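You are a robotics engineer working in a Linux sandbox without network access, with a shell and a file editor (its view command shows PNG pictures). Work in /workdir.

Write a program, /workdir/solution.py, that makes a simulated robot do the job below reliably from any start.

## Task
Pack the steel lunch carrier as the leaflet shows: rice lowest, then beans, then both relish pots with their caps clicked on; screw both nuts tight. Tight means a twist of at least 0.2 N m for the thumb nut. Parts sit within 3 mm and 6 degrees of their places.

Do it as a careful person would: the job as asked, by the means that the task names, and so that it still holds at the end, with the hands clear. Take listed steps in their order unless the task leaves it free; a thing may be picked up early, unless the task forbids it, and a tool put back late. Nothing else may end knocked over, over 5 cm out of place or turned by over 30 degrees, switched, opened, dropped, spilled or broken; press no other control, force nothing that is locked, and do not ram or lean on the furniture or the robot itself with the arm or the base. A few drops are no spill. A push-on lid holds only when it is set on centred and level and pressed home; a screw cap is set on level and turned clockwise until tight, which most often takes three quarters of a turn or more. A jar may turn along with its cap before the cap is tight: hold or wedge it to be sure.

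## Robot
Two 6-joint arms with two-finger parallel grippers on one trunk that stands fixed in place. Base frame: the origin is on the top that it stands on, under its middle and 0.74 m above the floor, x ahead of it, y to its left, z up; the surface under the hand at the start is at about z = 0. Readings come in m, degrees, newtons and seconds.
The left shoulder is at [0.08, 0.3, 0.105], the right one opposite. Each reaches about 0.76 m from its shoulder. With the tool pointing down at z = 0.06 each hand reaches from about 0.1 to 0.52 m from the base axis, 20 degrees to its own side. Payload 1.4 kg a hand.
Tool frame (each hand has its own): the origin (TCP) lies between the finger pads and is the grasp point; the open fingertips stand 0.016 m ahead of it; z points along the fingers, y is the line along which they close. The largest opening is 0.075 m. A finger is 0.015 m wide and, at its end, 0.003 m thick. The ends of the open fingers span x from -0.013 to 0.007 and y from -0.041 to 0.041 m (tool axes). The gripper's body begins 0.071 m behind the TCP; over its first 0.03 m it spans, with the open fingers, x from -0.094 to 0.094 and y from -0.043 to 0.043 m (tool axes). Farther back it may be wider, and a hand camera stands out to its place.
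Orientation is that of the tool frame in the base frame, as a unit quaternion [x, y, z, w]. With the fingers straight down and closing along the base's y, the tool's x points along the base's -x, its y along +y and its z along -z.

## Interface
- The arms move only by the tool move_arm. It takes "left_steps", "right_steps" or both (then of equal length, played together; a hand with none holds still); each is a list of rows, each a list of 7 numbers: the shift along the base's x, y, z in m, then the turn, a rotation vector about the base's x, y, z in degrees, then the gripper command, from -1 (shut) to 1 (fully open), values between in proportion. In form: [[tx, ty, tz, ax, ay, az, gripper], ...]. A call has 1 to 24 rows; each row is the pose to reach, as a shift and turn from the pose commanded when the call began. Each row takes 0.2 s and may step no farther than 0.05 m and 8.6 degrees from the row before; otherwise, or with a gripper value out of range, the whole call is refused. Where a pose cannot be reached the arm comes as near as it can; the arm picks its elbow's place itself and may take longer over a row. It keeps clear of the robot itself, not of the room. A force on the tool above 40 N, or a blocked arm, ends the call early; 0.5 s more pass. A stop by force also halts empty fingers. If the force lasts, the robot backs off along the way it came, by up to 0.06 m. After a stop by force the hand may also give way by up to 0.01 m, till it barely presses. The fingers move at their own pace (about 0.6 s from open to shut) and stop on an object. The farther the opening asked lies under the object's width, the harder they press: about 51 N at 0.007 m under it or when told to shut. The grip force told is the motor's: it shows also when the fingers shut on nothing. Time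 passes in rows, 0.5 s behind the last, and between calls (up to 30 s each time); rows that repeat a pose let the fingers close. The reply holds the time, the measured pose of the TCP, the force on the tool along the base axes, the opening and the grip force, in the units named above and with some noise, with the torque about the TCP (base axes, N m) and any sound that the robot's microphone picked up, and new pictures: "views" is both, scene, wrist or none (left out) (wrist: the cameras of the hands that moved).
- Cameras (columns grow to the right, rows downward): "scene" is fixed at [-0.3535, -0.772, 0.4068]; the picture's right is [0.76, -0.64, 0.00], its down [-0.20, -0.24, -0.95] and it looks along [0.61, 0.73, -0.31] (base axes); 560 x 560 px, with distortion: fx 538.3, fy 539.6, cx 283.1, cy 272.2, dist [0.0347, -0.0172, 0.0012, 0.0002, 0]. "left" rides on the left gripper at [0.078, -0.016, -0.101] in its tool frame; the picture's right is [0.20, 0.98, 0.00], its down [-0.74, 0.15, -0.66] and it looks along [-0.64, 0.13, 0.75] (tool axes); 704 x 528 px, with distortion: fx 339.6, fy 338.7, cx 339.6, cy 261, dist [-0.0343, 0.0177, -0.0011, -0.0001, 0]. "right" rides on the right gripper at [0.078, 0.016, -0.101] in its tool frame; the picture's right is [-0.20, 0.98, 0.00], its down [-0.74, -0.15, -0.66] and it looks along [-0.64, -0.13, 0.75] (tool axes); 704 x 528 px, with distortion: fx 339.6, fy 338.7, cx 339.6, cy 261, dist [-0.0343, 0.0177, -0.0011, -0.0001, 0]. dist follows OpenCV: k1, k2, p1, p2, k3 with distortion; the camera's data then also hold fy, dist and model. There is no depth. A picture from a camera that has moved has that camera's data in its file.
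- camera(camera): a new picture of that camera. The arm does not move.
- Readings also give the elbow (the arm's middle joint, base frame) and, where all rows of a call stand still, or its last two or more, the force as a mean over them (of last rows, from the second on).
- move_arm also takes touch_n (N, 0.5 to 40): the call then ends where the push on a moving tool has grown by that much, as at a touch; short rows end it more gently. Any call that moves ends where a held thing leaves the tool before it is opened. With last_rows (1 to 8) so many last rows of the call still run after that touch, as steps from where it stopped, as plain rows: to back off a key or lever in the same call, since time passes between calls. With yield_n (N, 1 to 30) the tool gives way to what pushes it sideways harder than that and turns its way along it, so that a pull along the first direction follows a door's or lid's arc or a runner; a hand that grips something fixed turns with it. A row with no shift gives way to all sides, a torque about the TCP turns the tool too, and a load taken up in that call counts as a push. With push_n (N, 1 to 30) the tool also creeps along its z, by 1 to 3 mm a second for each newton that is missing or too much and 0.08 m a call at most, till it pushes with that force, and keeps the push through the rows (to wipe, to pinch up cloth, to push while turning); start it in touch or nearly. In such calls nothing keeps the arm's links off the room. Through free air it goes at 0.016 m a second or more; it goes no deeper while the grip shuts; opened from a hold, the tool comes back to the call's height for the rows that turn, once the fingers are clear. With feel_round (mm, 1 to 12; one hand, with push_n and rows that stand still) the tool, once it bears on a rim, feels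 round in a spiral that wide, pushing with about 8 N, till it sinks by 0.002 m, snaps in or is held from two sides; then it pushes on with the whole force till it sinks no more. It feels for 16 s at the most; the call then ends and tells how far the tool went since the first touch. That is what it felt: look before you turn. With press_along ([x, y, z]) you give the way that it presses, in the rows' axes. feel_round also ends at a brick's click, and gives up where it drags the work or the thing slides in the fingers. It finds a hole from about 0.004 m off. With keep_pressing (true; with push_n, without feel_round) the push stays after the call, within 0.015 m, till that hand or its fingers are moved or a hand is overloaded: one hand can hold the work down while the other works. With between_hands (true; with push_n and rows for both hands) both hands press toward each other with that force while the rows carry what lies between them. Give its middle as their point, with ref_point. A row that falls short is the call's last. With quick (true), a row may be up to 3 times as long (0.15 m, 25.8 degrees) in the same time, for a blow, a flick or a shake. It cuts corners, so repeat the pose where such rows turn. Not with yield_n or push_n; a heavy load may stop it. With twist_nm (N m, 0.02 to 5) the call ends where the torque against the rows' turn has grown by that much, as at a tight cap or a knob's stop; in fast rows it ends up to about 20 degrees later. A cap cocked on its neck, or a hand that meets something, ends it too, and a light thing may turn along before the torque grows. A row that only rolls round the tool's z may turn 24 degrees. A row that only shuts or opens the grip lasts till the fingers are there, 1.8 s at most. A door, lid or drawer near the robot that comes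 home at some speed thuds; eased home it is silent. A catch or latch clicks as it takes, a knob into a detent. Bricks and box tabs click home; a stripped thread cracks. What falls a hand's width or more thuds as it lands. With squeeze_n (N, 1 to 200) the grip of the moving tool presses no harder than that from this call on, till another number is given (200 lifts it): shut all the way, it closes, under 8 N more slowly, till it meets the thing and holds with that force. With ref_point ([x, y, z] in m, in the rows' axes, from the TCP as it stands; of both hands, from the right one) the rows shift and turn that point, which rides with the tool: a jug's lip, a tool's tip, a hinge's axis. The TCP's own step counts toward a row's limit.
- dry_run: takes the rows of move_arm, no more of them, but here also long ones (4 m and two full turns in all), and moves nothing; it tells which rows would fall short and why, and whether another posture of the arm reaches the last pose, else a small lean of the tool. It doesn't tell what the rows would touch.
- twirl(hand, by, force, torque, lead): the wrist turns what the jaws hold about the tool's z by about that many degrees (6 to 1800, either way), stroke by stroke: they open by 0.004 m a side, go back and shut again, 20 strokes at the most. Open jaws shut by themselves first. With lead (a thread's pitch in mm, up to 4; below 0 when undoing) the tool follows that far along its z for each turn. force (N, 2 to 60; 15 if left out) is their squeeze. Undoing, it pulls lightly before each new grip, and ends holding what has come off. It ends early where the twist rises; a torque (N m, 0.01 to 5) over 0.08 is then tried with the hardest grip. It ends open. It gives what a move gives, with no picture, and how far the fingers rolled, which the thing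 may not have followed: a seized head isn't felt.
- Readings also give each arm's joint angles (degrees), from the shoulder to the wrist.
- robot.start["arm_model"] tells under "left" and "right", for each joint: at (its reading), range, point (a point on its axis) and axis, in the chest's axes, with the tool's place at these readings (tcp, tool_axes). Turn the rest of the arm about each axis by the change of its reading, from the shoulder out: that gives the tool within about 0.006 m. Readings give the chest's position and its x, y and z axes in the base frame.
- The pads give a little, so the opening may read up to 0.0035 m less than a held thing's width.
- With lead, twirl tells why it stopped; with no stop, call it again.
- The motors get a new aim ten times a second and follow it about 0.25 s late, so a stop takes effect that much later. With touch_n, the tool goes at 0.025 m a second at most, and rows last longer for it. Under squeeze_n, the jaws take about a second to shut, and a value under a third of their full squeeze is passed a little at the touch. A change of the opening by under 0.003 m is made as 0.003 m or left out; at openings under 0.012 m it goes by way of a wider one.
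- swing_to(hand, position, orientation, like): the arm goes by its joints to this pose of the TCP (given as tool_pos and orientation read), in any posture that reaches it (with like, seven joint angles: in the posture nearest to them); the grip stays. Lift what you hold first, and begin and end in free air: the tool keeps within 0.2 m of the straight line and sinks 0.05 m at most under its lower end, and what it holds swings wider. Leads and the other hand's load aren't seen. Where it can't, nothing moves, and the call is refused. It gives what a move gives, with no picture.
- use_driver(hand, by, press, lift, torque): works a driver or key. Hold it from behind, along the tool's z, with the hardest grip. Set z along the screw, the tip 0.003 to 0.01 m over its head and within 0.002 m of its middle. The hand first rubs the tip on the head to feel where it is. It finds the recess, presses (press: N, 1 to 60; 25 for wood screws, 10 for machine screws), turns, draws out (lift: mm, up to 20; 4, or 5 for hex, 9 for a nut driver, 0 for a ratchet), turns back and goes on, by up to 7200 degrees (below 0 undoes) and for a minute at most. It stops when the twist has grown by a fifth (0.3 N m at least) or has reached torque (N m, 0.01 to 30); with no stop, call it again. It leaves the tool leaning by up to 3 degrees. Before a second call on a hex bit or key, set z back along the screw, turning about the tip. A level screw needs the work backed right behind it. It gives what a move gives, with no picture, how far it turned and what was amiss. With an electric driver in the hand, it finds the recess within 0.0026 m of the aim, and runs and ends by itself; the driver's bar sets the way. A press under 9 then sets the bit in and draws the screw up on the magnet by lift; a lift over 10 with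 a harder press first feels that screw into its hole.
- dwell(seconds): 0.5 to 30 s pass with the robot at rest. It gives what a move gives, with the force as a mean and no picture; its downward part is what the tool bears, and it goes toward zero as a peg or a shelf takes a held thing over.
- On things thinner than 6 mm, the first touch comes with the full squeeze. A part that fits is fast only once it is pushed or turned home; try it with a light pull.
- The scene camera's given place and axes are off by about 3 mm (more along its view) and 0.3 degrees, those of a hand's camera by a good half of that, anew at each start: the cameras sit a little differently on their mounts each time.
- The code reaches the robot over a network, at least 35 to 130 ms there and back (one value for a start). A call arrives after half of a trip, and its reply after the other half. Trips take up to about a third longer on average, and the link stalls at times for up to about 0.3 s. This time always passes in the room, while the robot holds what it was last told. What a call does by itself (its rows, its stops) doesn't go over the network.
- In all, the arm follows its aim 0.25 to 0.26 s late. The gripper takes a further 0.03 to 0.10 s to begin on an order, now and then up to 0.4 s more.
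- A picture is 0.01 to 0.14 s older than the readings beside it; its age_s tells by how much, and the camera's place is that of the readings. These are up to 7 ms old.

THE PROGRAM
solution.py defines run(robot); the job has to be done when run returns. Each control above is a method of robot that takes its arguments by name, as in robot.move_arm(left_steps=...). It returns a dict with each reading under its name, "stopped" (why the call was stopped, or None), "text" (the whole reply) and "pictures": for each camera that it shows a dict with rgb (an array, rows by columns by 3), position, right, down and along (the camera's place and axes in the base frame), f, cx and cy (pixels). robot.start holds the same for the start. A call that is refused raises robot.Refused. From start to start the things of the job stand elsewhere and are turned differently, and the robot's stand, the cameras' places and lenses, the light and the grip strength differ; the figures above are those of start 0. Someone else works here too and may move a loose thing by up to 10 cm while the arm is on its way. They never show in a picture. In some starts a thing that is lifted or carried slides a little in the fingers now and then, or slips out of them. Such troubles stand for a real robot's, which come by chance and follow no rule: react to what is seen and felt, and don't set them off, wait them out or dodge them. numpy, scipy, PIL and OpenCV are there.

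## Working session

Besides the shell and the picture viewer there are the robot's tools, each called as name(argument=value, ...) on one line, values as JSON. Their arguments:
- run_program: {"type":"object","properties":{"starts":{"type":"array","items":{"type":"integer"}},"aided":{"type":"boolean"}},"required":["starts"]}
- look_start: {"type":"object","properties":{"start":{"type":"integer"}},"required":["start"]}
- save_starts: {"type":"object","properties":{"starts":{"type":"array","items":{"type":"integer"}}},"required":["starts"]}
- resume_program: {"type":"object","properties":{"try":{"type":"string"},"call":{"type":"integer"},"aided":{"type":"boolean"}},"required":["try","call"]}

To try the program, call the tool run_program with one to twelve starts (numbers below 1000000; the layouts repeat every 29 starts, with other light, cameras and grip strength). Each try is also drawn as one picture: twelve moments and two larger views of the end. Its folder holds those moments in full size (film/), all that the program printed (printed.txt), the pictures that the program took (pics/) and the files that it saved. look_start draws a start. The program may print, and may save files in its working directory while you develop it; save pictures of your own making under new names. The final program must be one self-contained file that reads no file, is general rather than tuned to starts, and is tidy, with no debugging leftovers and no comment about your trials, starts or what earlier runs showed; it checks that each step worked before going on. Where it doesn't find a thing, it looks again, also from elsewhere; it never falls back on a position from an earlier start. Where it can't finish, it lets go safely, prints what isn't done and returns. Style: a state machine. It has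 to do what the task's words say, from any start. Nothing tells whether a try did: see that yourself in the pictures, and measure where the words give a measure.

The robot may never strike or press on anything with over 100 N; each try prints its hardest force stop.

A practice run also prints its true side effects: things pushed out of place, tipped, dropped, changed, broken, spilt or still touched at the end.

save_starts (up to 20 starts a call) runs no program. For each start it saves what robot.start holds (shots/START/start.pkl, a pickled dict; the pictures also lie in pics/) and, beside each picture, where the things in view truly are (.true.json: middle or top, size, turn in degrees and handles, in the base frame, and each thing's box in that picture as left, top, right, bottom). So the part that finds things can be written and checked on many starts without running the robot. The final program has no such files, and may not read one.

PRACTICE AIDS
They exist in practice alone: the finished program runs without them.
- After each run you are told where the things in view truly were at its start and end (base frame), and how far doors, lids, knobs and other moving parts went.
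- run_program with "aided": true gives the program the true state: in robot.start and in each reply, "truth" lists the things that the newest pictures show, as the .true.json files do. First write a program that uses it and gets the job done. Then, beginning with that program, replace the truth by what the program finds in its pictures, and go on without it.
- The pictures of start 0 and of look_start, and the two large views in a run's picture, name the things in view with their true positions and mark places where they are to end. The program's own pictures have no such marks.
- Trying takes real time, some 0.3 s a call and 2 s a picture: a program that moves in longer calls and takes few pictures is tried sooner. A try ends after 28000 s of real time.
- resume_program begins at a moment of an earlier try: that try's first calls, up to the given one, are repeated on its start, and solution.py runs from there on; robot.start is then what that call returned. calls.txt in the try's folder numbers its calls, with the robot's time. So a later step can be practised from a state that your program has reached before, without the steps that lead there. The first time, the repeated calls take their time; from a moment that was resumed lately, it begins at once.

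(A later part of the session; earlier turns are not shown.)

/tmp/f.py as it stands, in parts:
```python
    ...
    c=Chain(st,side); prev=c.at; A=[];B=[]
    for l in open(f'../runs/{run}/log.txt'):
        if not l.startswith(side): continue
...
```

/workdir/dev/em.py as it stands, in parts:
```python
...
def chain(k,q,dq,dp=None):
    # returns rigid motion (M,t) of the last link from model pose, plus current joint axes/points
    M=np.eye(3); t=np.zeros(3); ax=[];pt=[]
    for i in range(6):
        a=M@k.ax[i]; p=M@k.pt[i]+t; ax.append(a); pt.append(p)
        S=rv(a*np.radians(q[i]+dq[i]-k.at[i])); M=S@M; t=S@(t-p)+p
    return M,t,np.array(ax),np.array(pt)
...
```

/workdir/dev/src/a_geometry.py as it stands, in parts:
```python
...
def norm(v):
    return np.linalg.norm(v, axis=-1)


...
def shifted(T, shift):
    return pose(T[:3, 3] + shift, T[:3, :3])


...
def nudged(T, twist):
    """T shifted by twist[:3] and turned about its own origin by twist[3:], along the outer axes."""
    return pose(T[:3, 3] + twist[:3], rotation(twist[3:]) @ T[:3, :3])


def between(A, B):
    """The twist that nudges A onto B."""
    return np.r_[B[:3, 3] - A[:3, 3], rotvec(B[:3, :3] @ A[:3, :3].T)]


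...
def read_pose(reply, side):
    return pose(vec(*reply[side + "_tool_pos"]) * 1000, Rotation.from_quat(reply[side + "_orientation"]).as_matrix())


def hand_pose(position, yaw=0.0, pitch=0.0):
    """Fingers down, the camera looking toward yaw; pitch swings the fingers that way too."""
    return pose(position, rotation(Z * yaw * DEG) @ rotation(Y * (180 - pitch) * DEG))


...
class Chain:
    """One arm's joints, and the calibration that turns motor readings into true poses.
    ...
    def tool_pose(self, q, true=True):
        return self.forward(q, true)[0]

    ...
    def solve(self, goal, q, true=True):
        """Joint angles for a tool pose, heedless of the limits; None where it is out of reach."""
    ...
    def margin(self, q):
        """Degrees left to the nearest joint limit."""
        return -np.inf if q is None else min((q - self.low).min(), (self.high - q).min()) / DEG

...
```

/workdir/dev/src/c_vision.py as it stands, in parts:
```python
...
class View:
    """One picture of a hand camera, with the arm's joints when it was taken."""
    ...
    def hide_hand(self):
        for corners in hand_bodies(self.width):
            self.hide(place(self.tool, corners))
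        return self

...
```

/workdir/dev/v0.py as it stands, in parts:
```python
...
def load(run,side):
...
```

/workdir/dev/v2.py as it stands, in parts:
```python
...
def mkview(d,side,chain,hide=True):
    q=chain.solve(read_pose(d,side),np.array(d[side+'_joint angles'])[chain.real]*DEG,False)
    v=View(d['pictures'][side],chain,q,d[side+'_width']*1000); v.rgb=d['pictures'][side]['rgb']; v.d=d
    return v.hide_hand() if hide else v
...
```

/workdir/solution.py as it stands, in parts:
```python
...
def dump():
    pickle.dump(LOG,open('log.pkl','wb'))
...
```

```bash
cd /workdir/dev; head -c 700 ../runs/006_start1/printed.txt; sed -i "s#open(f'../runs/{run}/log.txt')#open(f'../runs/{run}/'+('log.txt' if run[2]=='7' else 'printed.txt'))#" /tmp/f.py; echo; python3 /tmp/f.py; sed -n 42,70p ../runs/007_start9/log.txt | cut -c1-200
```

```text
left t 1.2 cmd [0.33 0.3  0.15] err mm [ 1.  -1.  -1.3] deg [-0.3 -0.  -0. ] q [0.0, 4.9, 0.0, 93.4, 76.6, 89.7, 0.0] F [2.1, -0.1, -0.3] w 0.0749 None
left t 2.6 cmd [0.26 0.3  0.15] err mm [ 3.6  0.1 -0.1] deg [-0.2 -0.5 -0.1] q [-0.1, -5.6, 0.0, 104.2, 80.9, 89.8, -0.1] F [0.5, -0.7, -0.1] w 0.0749 None
left t 4.1 cmd [0.2  0.3  0.14] err mm [ 2.7 -0.1 -0.2] deg [-0.2 -0.5 -0. ] q [-0.2, -19.0, 0.0, 116.9, 81.7, 89.8, -0.1] F [4.2, -1.5, 2.1] w 0.0749 None
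left t 5.8 cmd [0.2  0.19 0.12] err mm [-3.2  1.   0.2] deg [-0.3  0.6 -0.1] q [30.7, -13.1, 0.0, 117.3, 76.1, 89.5, 30.6] F [-1.6, 2.3, -0.2] w 0.0749 None
left t 8.3 cmd [0.2  0.42 0.12] err mm [-4.  -0.9 -1.6] deg [-0.1  0.3  0.1] q 
006_start1 left 11 dead [-0.16 -0.06 -0.11 -0.37 -0.04 -0.27] sag [-0.2   1.7  -1.99] off [-0.72 -0.2   6.83 -0.15  0.4  -0.  ] res [1.02 0.29 0.43 0.31 0.29 0.23] [0.3945, 0.2961, 0.1128]
006_start9 left 11 dead [-0.07 -0.24 -0.18 -0.3   0.07 -0.18] sag [ 0.02  0.63 -0.98] off [-1.31  0.02  2.67 -0.07  0.38 -0.12] res [0.89 0.59 0.51 0.18 0.21 0.22] [0.3976, 0.2967, 0.1122]
007_start9 left 10 dead [-0.2  -0.17 -0.25 -0.11 -0.14 -0.12] sag [-0.63  1.61 -1.06] off [ 2.04 -0.55  2.77  0.03 -0.09 -0.06] res [0.73 0.64 0.44 0.24 0.25 0.14] [0.3976, 0.2967, 0.1122]
007_start9 right 32 dead [-0.12 -0.23 -0.2  -0.2  -0.14 -0.16] sag [-0.07  0.41 -0.44] off [-0.04  0.45  1.74 -0.12 -0.07  0.3 ] res [0.46 0.72 0.54 0.5  0.42 0.33] [0.3992, -0.2966, 0.1191]
right t 69.8 cmd [ 0.24 -0.26  0.16] err mm [ 1.9  0.1 -0.4] deg [-0.4 -0.2  0.2] q [11.1, -13.3, 0.0, 107.7, 80.6, 91.3, 10.8] F [1.1, 0.1, 0.7] w 0.0745 None
right t 71.4 cmd [ 0.2  -0.28  0.14] err mm [1.  1.5 0.7] deg [-0.3 -0.3  0.2] q [7.1, -18.9, 0.0, 116.7, 82.0, 90.5, 6.9] F [1.7, 1.2, 0.3] w 0.0745 None
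right t 73.2 cmd [ 0.18 -0.26  0.08] err mm [-1.4 -0.5  1. ] deg [-0.2  0.1  0.2] q [13.9, -22.9, 0.0, 132.8, 70.2, 90.2, 13.7] F [1.3, -0.6, 1.0] w 0.0745 None
right t 74.8 cmd [ 0.22 -0.26  0.06] err mm [-2.1  0.7 -1.1] deg [-0.2  0.1  0.1] q [11.6, -12.6, 0.0, 131.0, 61.7, 90.2, 11.5] F [-1.5, -0.1, -0.4] w 0.0745 None
right t 76.8 cmd [ 0.2  -0.36  0.07] err mm [-0.6 -0.8 -1. ] deg [-0.6  0.   0.2] q [-17.8, -16.5, 0.0, 131.4, 64.9, 90.6, -18.0] F [0.3, -0.2, -1.1] w 0.0745 None
right t 78.8 cmd [ 0.21 -0.38  0.06] err mm [-0.9  0.5  0. ] deg [ 0.1 -0.4  0.5] q [-25.7, -1.6, 0.0, 123.7, 67.5, 90.9, -6.1] F [-2.4, 0.8, 0.9] w 0.0745 None
right t 81.6 cmd [ 0.22 -0.36  0.06] err mm [-0.4  1.2 -0.3] deg [0.4 0.4 0.2] q [-30.0, -13.3, 0.0, 131.4, 62.4, 89.8, 39.8] F [1.0, 0.1, 0.1] w 0.0745 None
right t 83.3 cmd [ 0.2  -0.3   0.06] err mm [ 2.2 -0.4 -0.6] deg [ 0.3 -0.4 -0. ] q [-15.3, -23.7, 0.0, 138.3, 65.2, 89.6, 54.8] F [0.3, -1.1, 0.9] w 0.0745 None
right t 86.7 cmd [ 0.1996 -0.2755  0.0656] err mm [0. 0. 0.] deg [0. 0. 0.] q [10.1, -17.8, 0.0, 133.1, 64.8, 89.9, -1.1] F [-0.6, -1.0, -0.4] w 0.0745 None
right t 88.7 cmd [ 0.24 -0.26  0.07] err mm [0.2 0.6 2.2] deg [-0.2  0.2  0.5] q [13.9, -28.3, 0.0, 137.6, 51.5, 94.7, 12.6] F [0.9, -0.4, 1.1] w 0.0745 None
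right t 90.5 cmd [ 0.27 -0.26  0.09] err mm [1.6 0.8 1.1] deg [-0.3 -0.5  0.5] q [9.3, -2.8, 0.0, 115.0, 67.3, 90.3, 8.9] F [1.8, 0.1, 0.7] w 0.0745 None
right t 93.8 cmd [ 0.28  -0.25   0.085] err mm [0.5 1.  0.5] deg [-0.2  0.   0.4] q [21.5, -3.4, 0.0, 116.9, 66.5, 90.1, -48.9] F [1.1, -0.8, -1.0] w 0.0745 None
right t 97.2 cmd [ 0.23 -0.3   0.11] err mm [3.6 1.7 0.8] deg [ 0.  -0.4  1. ] q [0.6, -22.1, 0.0, 124.6, 67.0, 90.0, -0.5] F [0.8, 0.3, 0.2] w 0.0745 None
right t 99.1 cmd [ 0.265 -0.37   0.1  ] err mm [-0.4  2.4  0.2] deg [-0.4 -0.   0.4] q [-21.0, -36.7, 0.0, 139.1, 42.9, 83.9, -9.7] F [0.8, 0.0, 0.9] w 0.0745 None
right t 101.1 cmd [ 0.24 -0.3   0.15] err mm [ 0.2  1.4 -0.5] deg [-0.2 -0.6  0.4] q [0.6, -19.8, 0.0, 114.4, 74.9, 90.2, 0.1] F [-0.9, -1.2, -0.1] w 0.0745 None
right t 104.0 cmd [ 0.28 -0.3   0.2 ] err mm [ 0.5  0.7 -1. ] deg [-0.2 -0.2  0.6] q [7.0, -16.6, 0.0, 101.5, 80.5, 110.9, 53.7] F [-2.0, 0.1, -1.4] w 0.0745 None
right t 106.2 cmd [ 0.33 -0.36  0.2 ] err mm [-1.2  0.3  0.3] deg [-0.8  0.   0.1] q [-11.6, -5.9, 0.0, 92.7, 73.2, 93.6, 7.6] F [-0.5, 0.7, -0.9] w 0.0745 None
right t 109.2 cmd [ 0.24 -0.26  0.2 ] err mm [ 3.4 -0.6  1.4] deg [-0.4 -0.6  0.5] q [12.5, -19.5, 0.0, 102.1, 82.6, 85.9, -17.5] F [1.5, 0.3, 1.4] w 0.0745 None
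right t 111.3 cmd [ 0.2 -0.2  0.2] err mm [ 1.9 -0.9  0.5] deg [ 0.1 -0.7  0.1] q [36.4, -20.1, 0.0, 102.5, 86.0, 85.5, -23.3] F [-0.1, -1.2, -1.6] w 0.0745 None
right t 112.9 cmd [ 0.23 -0.15  0.2 ] err mm [-0.6 -0.5  0.5] deg [0.2 0.  0.4] q [41.9, -8.9, 0.0, 94.4, 83.0, 86.0, -18.1] F [-0.4, -0.9, -2.4] w 0.0745 None
right t 114.6 cmd [ 0.24 -0.08  0.2 ] err mm [ 1.8 -1.9  0.5] deg [-0.1 -0.5 -0.1] q [50.4, 0.8, 0.0, 85.6, 79.2, 85.4, -19.0] F [-1.3, -1.4, -1.5] w 0.0745 None
right t 117.4 cmd [ 0.2  -0.08  0.2 ] err mm [0.3 2.9 0.2] deg [-0.1 -0.2  0.8] q [60.1, -6.4, 0.0, 92.8, 77.9, 102.8, 37.5] F [1.1, -0.5, 0.4] w 0.0745 None
right t 119.8 cmd [ 0.3  -0.08  0.2 ] err mm [-0.5  0.3  1.8] deg [-0.1 -0.5  0.3] q [41.1, 0.7, 0.0, 87.1, 68.2, 82.5, -17.6] F [-1.8, -1.5, -1.4] w 0.0745 None
right t 121.7 cmd [ 0.27 -0.14  0.2 ] err mm [3.7 1.6 1. ] deg [ 0.  -0.5  0.3] q [24.1, -16.9, 0.0, 105.6, 65.8, 57.9, -48.9] F [0.8, 0.6, 1.2] w 0.0745 None
right t 124.1 cmd [ 0.27 -0.12  0.2 ] err mm [0.  0.  0.7] deg [-0.5 -0.3  0.5] q [41.2, -32.8, 0.0, 122.3, 40.7, 90.9, 0.1] F [1.3, -0.8, 0.6] w 0.0745 None
right t 126.3 cmd [ 0.3 -0.1  0.2] err mm [-0.3  0.3  0.5] deg [ 0.2 -0.5  0.6] q [40.4, 1.8, 0.0, 85.3, 72.7, 93.5, 9.1] F [-1.7, -1.1, -1.9] w 0.0745 None
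right t 128.6 cmd [ 0.15 -0.15  0.2 ] err mm [1.3 0.9 2.4] deg [ 0.1 -0.   0.4] q [58.8, -21.4, 0.0, 103.0, 84.0, 94.6, 17.9] F [1.4, 1.1, 0.7] w 0.0745 None
right t 130.6 cmd [ 0.15 -0.12  0.12] err mm [-0.4 -1.1  2. ] deg [-0.3 -0.5  0.7] q [56.6, -8.4, 0.0, 112.9, 75.3, 90.6, 35.9] F [-0.9, -1.0, -0.2] w 0.0745 None
right t 132.2 cmd [ 0.1606 -0.1152  0.1093] err mm [0. 0. 0.] deg [0. 0. 0.] q [59.5, -9.5, 0.0, 115.9, 70.8, 98.5, 47.1] F [-1.0, 0.8, 1.4] w 0.0745 stopped in row 5 (right hand): the force on the to
```

```bash
cd /workdir/dev; cat > src/d_arm.py <<'E'


# ---------------------------------------------------------------- moving an arm

class Trouble(Exception):
    """A step did not work."""


class Arm:
    """Moves a hand through true poses, making up for the joints' friction and sag."""

    DRAG = vec(0.15, 0.18, 0.18, 0.18, 0.14, 0.14) * DEG
    OPEN = 75.0

    def __init__(self, robot, side):
        self.robot, self.side = robot, side
        self.chain = Chain(robot.start, side)
        self.read(robot.start)
        self.opening = self.OPEN
        self.sag = np.zeros(6)
        self.take_stand()

    def read(self, reply):
        joints = vec(*reply[self.side + "_joint angles"])[self.chain.real] * DEG
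        exact = self.chain.solve(read_pose(reply, self.side), joints, true=False)
        self.q = joints if exact is None else exact
        self.width = reply[self.side + "_width"] * 1000
        self.reply = reply

    def take_stand(self):
        self.command = self.chain.tool_pose(self.q, true=False)
        self.aim, self.way = self.q, np.zeros(6)

    @property
    def pose(self):
        return self.chain.tool_pose(self.q)

    def plan(self, poses, q, step=30.0):
        """Joint angles along straight lines through the poses; None where one is out of reach."""
        path, start = [], self.chain.tool_pose(q)
        for goal in poses:
            twist = between(start, goal)
            count = int(max(norm(twist[:3]) / step, norm(twist[3:]) / (min(step, 28) / 4 * DEG))) + 1
            for i in range(1, count + 1):
                q = self.chain.solve(nudged(start, twist * i / count), q)
                if self.chain.margin(q) < 0.3:
                    return None
                path.append(q)
            start = goal
        return path

    def play(self, path, touching=False, **options):
        """Play joint angles as rows; tells whether they all ran. In touch with something the sag is not learnt."""
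        for first in range(0, len(path), 24):
            rows, origin = [], self.command
            for q in path[first:first + 24]:
                self.way = np.clip(self.way + (q - self.aim) / (0.02 * DEG), -1, 1)
                self.aim, commanded = q, q + self.sag + self.DRAG * self.way
                self.command = self.chain.tool_pose(commanded, true=False)
                twist = between(origin, self.command)
                rows.append([*map(float, np.r_[twist[:3] / 1000, twist[3:] / DEG]), 2 * self.opening / self.OPEN - 1])
            self.read(self.robot.move_arm(**{self.side + "_steps": rows}, **options))
            if self.reply["stopped"] or any("out of reach" in key for key in self.reply):
                self.take_stand()
                return False
        if not touching:
            self.sag = np.clip(self.sag + self.aim - self.q, -2 * DEG, 2 * DEG)
            self.aim = self.q
        return True

    def move(self, *poses, step=30.0, touching=False, **options):
        path = self.plan(poses, self.aim, step)
        if path is None:
            raise Trouble(f"the {self.side} arm cannot reach there")
        return self.play(path + path[-1:], touching, **options)

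    def look(self):
        self.read(self.robot.dwell(seconds=0.5))
        picture = self.robot.camera(camera=self.side)["pictures"][self.side]
        return View(picture, self.chain, self.q, self.width).hide_hand()
E
cat > rec.py <<'E'


# ---- dev recorder
import pickle, time, os, sys
np.set_printoptions(precision=2,suppress=True,linewidth=220)
D6=vec(1,1,1,1/DEG,1/DEG,1/DEG)
FH=open('log.txt','w')
def say(*a): print(*[round(float(x),2) if isinstance(x,(float,np.floating)) else x for x in a],file=FH,flush=True)
def strip(d):
    d=dict(d); d['pictures']={k:{a:b for a,b in p.items() if a!='rgb'} for k,p in d.get('pictures',{}).items()}; return d
class Rec:
    def __init__(s,robot):
        s.r=robot; s.start=robot.start; s.Refused=robot.Refused; s.n=0; s.f=open('rec.pkl','wb'); pickle.dump(('start',{},strip(robot.start)),s.f); s.t0=time.time(); s.truth={}; s.last=robot.start; s.note(robot.start)
    def note(s,d):
        if d.get('truth'): s.truth=d['truth']
    def __getattr__(s,name):
        if name.startswith('__'): raise AttributeError(name)
        def call(**kw):
            s.n+=1
            d=getattr(s.r,name)(**kw); pickle.dump((name,kw,strip(d)),s.f); s.f.flush(); s.note(d); s.last=d
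            extra={k:v for k,v in d.items() if k not in ('text','pictures','truth','time_s','stopped') and not k.startswith(('left_','right_','chest'))}
            if extra or d.get('stopped'): say('  #',s.n,name,d.get('stopped'),extra)
            return d
        return call
E
cat > build.sh <<'E'
#!/bin/bash
# build.sh [dev files...]: solution.py from the sources, then any dev files
cd /workdir/dev; cat src/*.py "$@" > ../solution.py; python3 -m py_compile ../solution.py && wc -l ../solution.py
E
chmod +x build.sh
cat >> v2.py <<'E'
def loadrec(run):
    d=glob.glob(f'/workdir/runs/{run}*')[0]; out=[]; f=open(d+'/rec.pkl','rb')
    try:
        while True: out.append(pickle.load(f))
    except EOFError: pass
    files=sorted(glob.glob(d+'/pics/*.png'),key=lambda p:int(os.path.basename(p).split('_')[0])); by={}
    for p in files: by.setdefault(os.path.basename(p)[:-4].split('_')[1],[]).append(p)
    for n,kw,r in out:
        for k,p in r['pictures'].items():
            if by.get(k): p['file']=by[k].pop(0)
    return out
def withrgb(r):
    r=dict(r); r['pictures']={k:dict(p,rgb=cv2.imread(p['file'])[:,:,::-1]) for k,p in r['pictures'].items() if 'file' in p}; return r
def recviews(R,chains):
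    out=[]; last=None
    for i,(n,kw,r) in enumerate(R):
        if 'left_tool_pos' in r: last=r
        for side in r['pictures']:
            if side in chains: v=mkview({**last,**withrgb(r)},side,chains[side]); v.side=side; v.n=i; out.append(v)
    return out
E
cat > x1.py <<'E'
def run(robot):
    r=Rec(robot); L,R=Arm(r,'left'),Arm(r,'right')
    def drag(A):
        q0=A.q.copy(); D=A.DRAG; A.DRAG=D*0; A.sag*=0; o=[]
        for s in (1,-1,1,-1):
            q=q0+s*DEG*vec(.8,.8,.8,.8,.8,.8); A.play([q,q],True); o.append((q-A.q)/DEG)
        o=np.array(o); say(A.side,'drag',(o[2]-o[1])/2,(o[2]-o[3])/2,'sag',(o[2]+o[3])/2); A.DRAG=D
    def sh(A,p,y,pt):
        try: A.move(hand_pose(p,y,pt)); say(A.side,p,between(hand_pose(p,y,pt),A.pose)*D6,A.q/DEG,A.sag/DEG); A.look()
        except Trouble as e: say(p,e)
    R.move(hand_pose((380,-290,190),0,15))
    for a in [((210,314,130),0,0),((230,230,100),-35,0),((230,400,100),35,5),((300,330,110),70,-10),((300,290,110),-70,15)]: sh(L,*a)
    drag(L)
    for a in [((250,110,150),-80,0),((340,60,190),-110,15),((200,40,200),-55,15),((240,-10,200),-90,25)]: sh(L,*a)
    drag(L)
    G=L.pose
    for k in range(3):
        G=shifted(G,np.random.randn(3)*1.5)
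        for i in range(4): L.move(G); say('fine',k,between(G,L.pose)*D6)
    L.move(hand_pose((260,200,180),-40,10))
    for a in [((270,-310,190),-10,15),((200,-290,130),0,0),((210,-370,90),-10,0),((220,-300,110),-60,10),((220,-270,130),50,0)]: sh(R,*a)
    drag(R)
    for a in [((220,-220,190),70,10),((310,-170,200),100,15),((170,-110,200),25,15)]: sh(R,*a)
    print(time.time()-r.t0,r.n,R.reply['time_s'])
E
./build.sh rec.py x1.py
```

```text
613 ../solution.py
```

run_program(starts=[0,3,7,12,20], aided=true)

```text
start 0: the program ran to its end; ended at 81 s after 71 calls; force stops 0; side effects: none; picture: runs/008_start0/film.png
truly, at the start (base frame, m): lunch carrier frame middle [0.213, -0.079, 0.084], turned -82.0 degrees; rice tin middle [0.205, 0.314, 0.031], turned 0.0 degrees; dished tin lid middle [0.363, 0.444, 0.015], turned 180.0 degrees; bean tin middle [0.205, 0.184, 0.031], turned 0.0 degrees; dished tin lid middle [0.363, 0.314, 0.015], turned 180.0 degrees; relish tin middle [0.205, 0.444, 0.031], turned 0.0 degrees; dished tin lid middle [0.363, 0.184, 0.015], turned 180.0 degrees; relish pot middle [0.154, -0.249, 0.02], turned -178.0 degrees; relish pot middle [0.156, -0.317, 0.02], turned -178.0 degrees; carrying bar middle [0.286, -0.29, 0.032], turned -88.0 degrees; red lunch spoon middle [0.318, -0.379, 0.078], turned -88.0 degrees; blue lunch fork middle [0.32, -0.429, 0.077], turned -88.0 degrees; relish pot cap middle [0.222, -0.247, 0.013], turned -178.0 degrees; thumb nut middle [0.16, -0.424, 0.016], turned -178.0 degrees; relish pot cap middle [0.224, -0.315, 0.013], turned -178.0 degrees; thumb nut middle [0.228, -0.422, 0.016], turned -178.0 degrees
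truly, at the end (base frame, m): lunch carrier frame middle [0.213, -0.079, 0.084], turned -82.0 degrees; rice tin middle [0.205, 0.314, 0.031], turned 0.0 degrees; dished tin lid middle [0.363, 0.444, 0.015], turned 180.0 degrees; bean tin middle [0.205, 0.184, 0.031], turned 0.0 degrees; dished tin lid middle [0.363, 0.314, 0.015], turned 180.0 degrees; relish tin middle [0.205, 0.444, 0.031], turned 0.0 degrees; dished tin lid middle [0.363, 0.184, 0.015], turned 180.0 degrees; relish pot middle [0.154, -0.249, 0.02], turned -178.0 degrees; relish pot middle [0.156, -0.317, 0.02], turned -178.0 degrees; carrying bar middle [0.286, -0.29, 0.032], turned -88.0 degrees; red lunch spoon middle [0.318, -0.379, 0.078], turned -88.0 degrees; blue lunch fork middle [0.32, -0.429, 0.077], turned -88.0 degrees; relish pot cap middle [0.222, -0.247, 0.013], turned -178.0 degrees; thumb nut middle [0.16, -0.424, 0.016], turned -178.0 degrees; relish pot cap middle [0.224, -0.315, 0.013], turned -178.0 degrees; thumb nut middle [0.228, -0.422, 0.016], turned -178.0 degrees
35.15270447731018 71 81.0

start 3: the program ran to its end; ended at 81 s after 71 calls; force stops 0; side effects: none; picture: runs/008_start3/film.png
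truly, at the start (base frame, m): lunch carrier frame middle [0.196, -0.071, 0.084], turned -105.0 degrees; rice tin middle [0.205, 0.314, 0.031], turned 0.0 degrees; dished tin lid middle [0.363, 0.444, 0.015], turned 180.0 degrees; bean tin middle [0.205, 0.184, 0.031], turned 0.0 degrees; dished tin lid middle [0.363, 0.314, 0.015], turned 180.0 degrees; relish tin middle [0.205, 0.444, 0.031], turned 0.0 degrees; dished tin lid middle [0.363, 0.184, 0.015], turned 180.0 degrees; relish pot middle [0.163, -0.226, 0.02], turned 179.0 degrees; relish pot middle [0.162, -0.294, 0.02], turned 179.0 degrees; carrying bar middle [0.292, -0.273, 0.032], turned -91.0 degrees; red lunch spoon middle [0.321, -0.363, 0.078], turned -91.0 degrees; blue lunch fork middle [0.321, -0.413, 0.077], turned -91.0 degrees; relish pot cap middle [0.231, -0.227, 0.013], turned 179.0 degrees; thumb nut middle [0.161, -0.401, 0.016], turned 179.0 degrees; relish pot cap middle [0.23, -0.295, 0.013], turned 179.0 degrees; thumb nut middle [0.229, -0.402, 0.016], turned 179.0 degrees
truly, at the end (base frame, m): lunch carrier frame middle [0.196, -0.071, 0.084], turned -105.0 degrees; rice tin middle [0.205, 0.314, 0.031], turned 0.0 degrees; dished tin lid middle [0.363, 0.444, 0.015], turned 180.0 degrees; bean tin middle [0.205, 0.184, 0.031], turned 0.0 degrees; dished tin lid middle [0.363, 0.314, 0.015], turned 180.0 degrees; relish tin middle [0.205, 0.444, 0.031], turned 0.0 degrees; dished tin lid middle [0.363, 0.184, 0.015], turned 180.0 degrees; relish pot middle [0.163, -0.226, 0.02], turned 179.0 degrees; relish pot middle [0.162, -0.294, 0.02], turned 179.0 degrees; carrying bar middle [0.292, -0.273, 0.032], turned -91.0 degrees; red lunch spoon middle [0.321, -0.363,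 0.078], turned -91.0 degrees; blue lunch fork middle [0.321, -0.413, 0.077], turned -91.0 degrees; relish pot cap middle [0.231, -0.227, 0.013], turned 179.0 degrees; thumb nut middle [0.161, -0.401, 0.016], turned 179.0 degrees; relish pot cap middle [0.23, -0.295, 0.013], turned 179.0 degrees; thumb nut middle [0.229, -0.402, 0.016], turned 179.0 degrees
34.86296558380127 71 80.5

start 7: the program ran to its end; ended at 81 s after 71 calls; force stops 0; side effects: none; picture: runs/008_start7/film.png
truly, at the start (base frame, m): lunch carrier frame middle [0.261, -0.083, 0.084], turned -95.0 degrees; rice tin middle [0.255, 0.314, 0.031], turned 0.0 degrees; dished tin lid middle [0.413, 0.444, 0.015], turned 180.0 degrees; bean tin middle [0.255, 0.184, 0.031], turned 0.0 degrees; dished tin lid middle [0.413, 0.314, 0.015], turned 180.0 degrees; relish tin middle [0.255, 0.444, 0.031], turned 0.0 degrees; dished tin lid middle [0.413, 0.184, 0.015], turned 180.0 degrees; relish pot middle [0.21, -0.289, 0.02], turned 180.0 degrees; carrying bar middle [0.34, -0.266, 0.032], turned -90.0 degrees; red lunch spoon middle [0.37, -0.356, 0.078], turned -90.0 degrees; blue lunch fork middle [0.37, -0.406, 0.077], turned -90.0 degrees; relish pot cap middle [0.278, -0.221, 0.013], turned 180.0 degrees; thumb nut middle [0.21, -0.396, 0.016], turned 180.0 degrees; relish pot cap middle [0.278, -0.289, 0.013], turned 180.0 degrees; thumb nut middle [0.278, -0.396, 0.016], turned 180.0 degrees; large green board middle [0.325, 0.314, 0.004], turned -90.0 degrees
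truly, at the end (base frame, m): lunch carrier frame middle [0.261, -0.083, 0.084], turned -95.0 degrees; rice tin middle [0.255, 0.314, 0.031], turned 0.0 degrees; dished tin lid middle [0.413, 0.444, 0.015], turned 180.0 degrees; bean tin middle [0.255, 0.184, 0.031], turned 0.0 degrees; dished tin lid middle [0.413, 0.314, 0.015], turned 180.0 degrees; relish tin middle [0.255, 0.444, 0.031], turned 0.0 degrees; dished tin lid middle [0.413, 0.184, 0.015], turned 180.0 degrees; relish pot middle [0.21, -0.221, 0.02], turned 180.0 degrees; relish pot middle [0.21, -0.289, 0.02], turned 180.0 degrees; carrying bar middle [0.34, -0.266, 0.032], turned -90.0 degrees; red lunch spoon middle [0.37, -0.356, 0.078], turned -90.0 degrees; blue lunch fork middle [0.37, -0.406, 0.077], turned -90.0 degrees; relish pot cap middle [0.278, -0.221, 0.013], turned 180.0 degrees; thumb nut middle [0.21, -0.396, 0.016], turned 180.0 degrees; relish pot cap middle [0.278, -0.289, 0.013], turned 180.0 degrees; thumb nut middle [0.278, -0.396, 0.016], turned 180.0 degrees
36.084259271621704 71 80.5

start 12: the program ran to its end; ended at 80 s after 71 calls; force stops 0; side effects: none; picture: runs/008_start12/film.png
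truly, at the start (base frame, m): lunch carrier frame middle [0.214, -0.079, 0.084], turned -89.0 degrees; rice tin middle [0.205, 0.314, 0.031], turned 0.0 degrees; dished tin lid middle [0.363, 0.444, 0.015], turned 180.0 degrees; bean tin middle [0.205, 0.184, 0.031], turned 0.0 degrees; dished tin lid middle [0.363, 0.314, 0.015], turned 180.0 degrees; relish tin middle [0.205, 0.444, 0.031], turned 0.0 degrees; dished tin lid middle [0.363, 0.184, 0.015], turned 180.0 degrees; relish pot middle [0.16, -0.221, 0.02], turned 180.0 degrees; relish pot middle [0.16, -0.289, 0.02], turned 180.0 degrees; carrying bar middle [0.29, -0.266, 0.032], turned -90.0 degrees; red lunch spoon middle [0.32, -0.356, 0.078], turned -90.0 degrees; blue lunch fork middle [0.32, -0.406, 0.077], turned -90.0 degrees; relish pot cap middle [0.228, -0.221, 0.013], turned 180.0 degrees; thumb nut middle [0.16, -0.396, 0.016], turned 180.0 degrees; relish pot cap middle [0.228, -0.289, 0.013], turned 180.0 degrees; thumb nut middle [0.228, -0.396, 0.016], turned 180.0 degrees
truly, at the end (base frame, m): lunch carrier frame middle [0.214, -0.079, 0.084], turned -89.0 degrees; rice tin middle [0.205, 0.314, 0.031], turned 0.0 degrees; dished tin lid middle [0.363, 0.444, 0.015], turned 180.0 degrees; bean tin middle [0.205, 0.184, 0.031], turned 0.0 degrees; dished tin lid middle [0.363, 0.314, 0.015], turned 180.0 degrees; relish tin middle [0.205, 0.444, 0.031], turned 0.0 degrees; dished tin lid middle [0.363, 0.184, 0.015], turned 180.0 degrees; relish pot middle [0.16, -0.221, 0.02], turned 180.0 degrees; relish pot middle [0.16, -0.289, 0.02], turned 180.0 degrees; carrying bar middle [0.29, -0.266, 0.032], turned -90.0 degrees; red lunch spoon middle [0.32, -0.356, 0.078], turned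 -90.0 degrees; blue lunch fork middle [0.32, -0.406, 0.077], turned -90.0 degrees; relish pot cap middle [0.228, -0.221, 0.013], turned 180.0 degrees; thumb nut middle [0.16, -0.396, 0.016], turned 180.0 degrees; relish pot cap middle [0.228, -0.289, 0.013], turned 180.0 degrees; thumb nut middle [0.228, -0.396, 0.016], turned 180.0 degrees
37.01783275604248 71 80.4

start 20: the program ran to its end; ended at 80 s after 71 calls; force stops 0; side effects: none; picture: runs/008_start20/film.png
truly, at the start (base frame, m): lunch carrier frame middle [0.269, -0.086, 0.084], turned -91.0 degrees; rice tin middle [0.205, 0.314, 0.031], turned 0.0 degrees; dished tin lid middle [0.363, 0.444, 0.015], turned 180.0 degrees; bean tin middle [0.205, 0.184, 0.031], turned 0.0 degrees; dished tin lid middle [0.363, 0.314, 0.015], turned 180.0 degrees; relish tin middle [0.205, 0.444, 0.031], turned 0.0 degrees; dished tin lid middle [0.363, 0.184, 0.015], turned 180.0 degrees; relish pot middle [0.163, -0.305, 0.02], turned -175.0 degrees; carrying bar middle [0.29, -0.272, 0.032], turned -85.0 degrees; red lunch spoon middle [0.328, -0.359, 0.078], turned -85.0 degrees; blue lunch fork middle [0.332, -0.409, 0.077], turned -85.0 degrees; relish pot cap middle [0.225, -0.232, 0.013], turned -175.0 degrees; thumb nut middle [0.171, -0.412, 0.016], turned -175.0 degrees; relish pot cap middle [0.23, -0.3, 0.013], turned -175.0 degrees; thumb nut middle [0.239, -0.406, 0.016], turned -175.0 degrees; large green board middle [0.275, 0.314, 0.004], turned -90.0 degrees
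truly, at the end (base frame, m): lunch carrier frame middle [0.269, -0.086, 0.084], turned -91.0 degrees; rice tin middle [0.249, 0.309, 0.031], turned 2.0 degrees; dished tin lid middle [0.363, 0.444, 0.015], turned -180.0 degrees; bean tin middle [0.205, 0.184, 0.031], turned 0.0 degrees; dished tin lid middle [0.363, 0.314, 0.015], turned -180.0 degrees; relish tin middle [0.205, 0.444, 0.031], turned 0.0 degrees; dished tin lid middle [0.363, 0.184, 0.015], turned -180.0 degrees; relish pot middle [0.157, -0.238, 0.02], turned -175.0 degrees; relish pot middle [0.163, -0.305, 0.02], turned -175.0 degrees; carrying bar middle [0.29, -0.272, 0.032], turned -85.0 degrees; red lunch spoon middle [0.328, -0.359, 0.078], turned -85.0 degrees; blue lunch fork middle [0.332, -0.409, 0.077], turned -85.0 degrees; relish pot cap middle [0.225, -0.232, 0.013], turned -175.0 degrees; thumb nut middle [0.171, -0.412, 0.016], turned -175.0 degrees; relish pot cap middle [0.23, -0.3, 0.013], turned -175.0 degrees; thumb nut middle [0.239, -0.406, 0.016], turned -175.0 degrees
35.75712323188782 71 79.9
```

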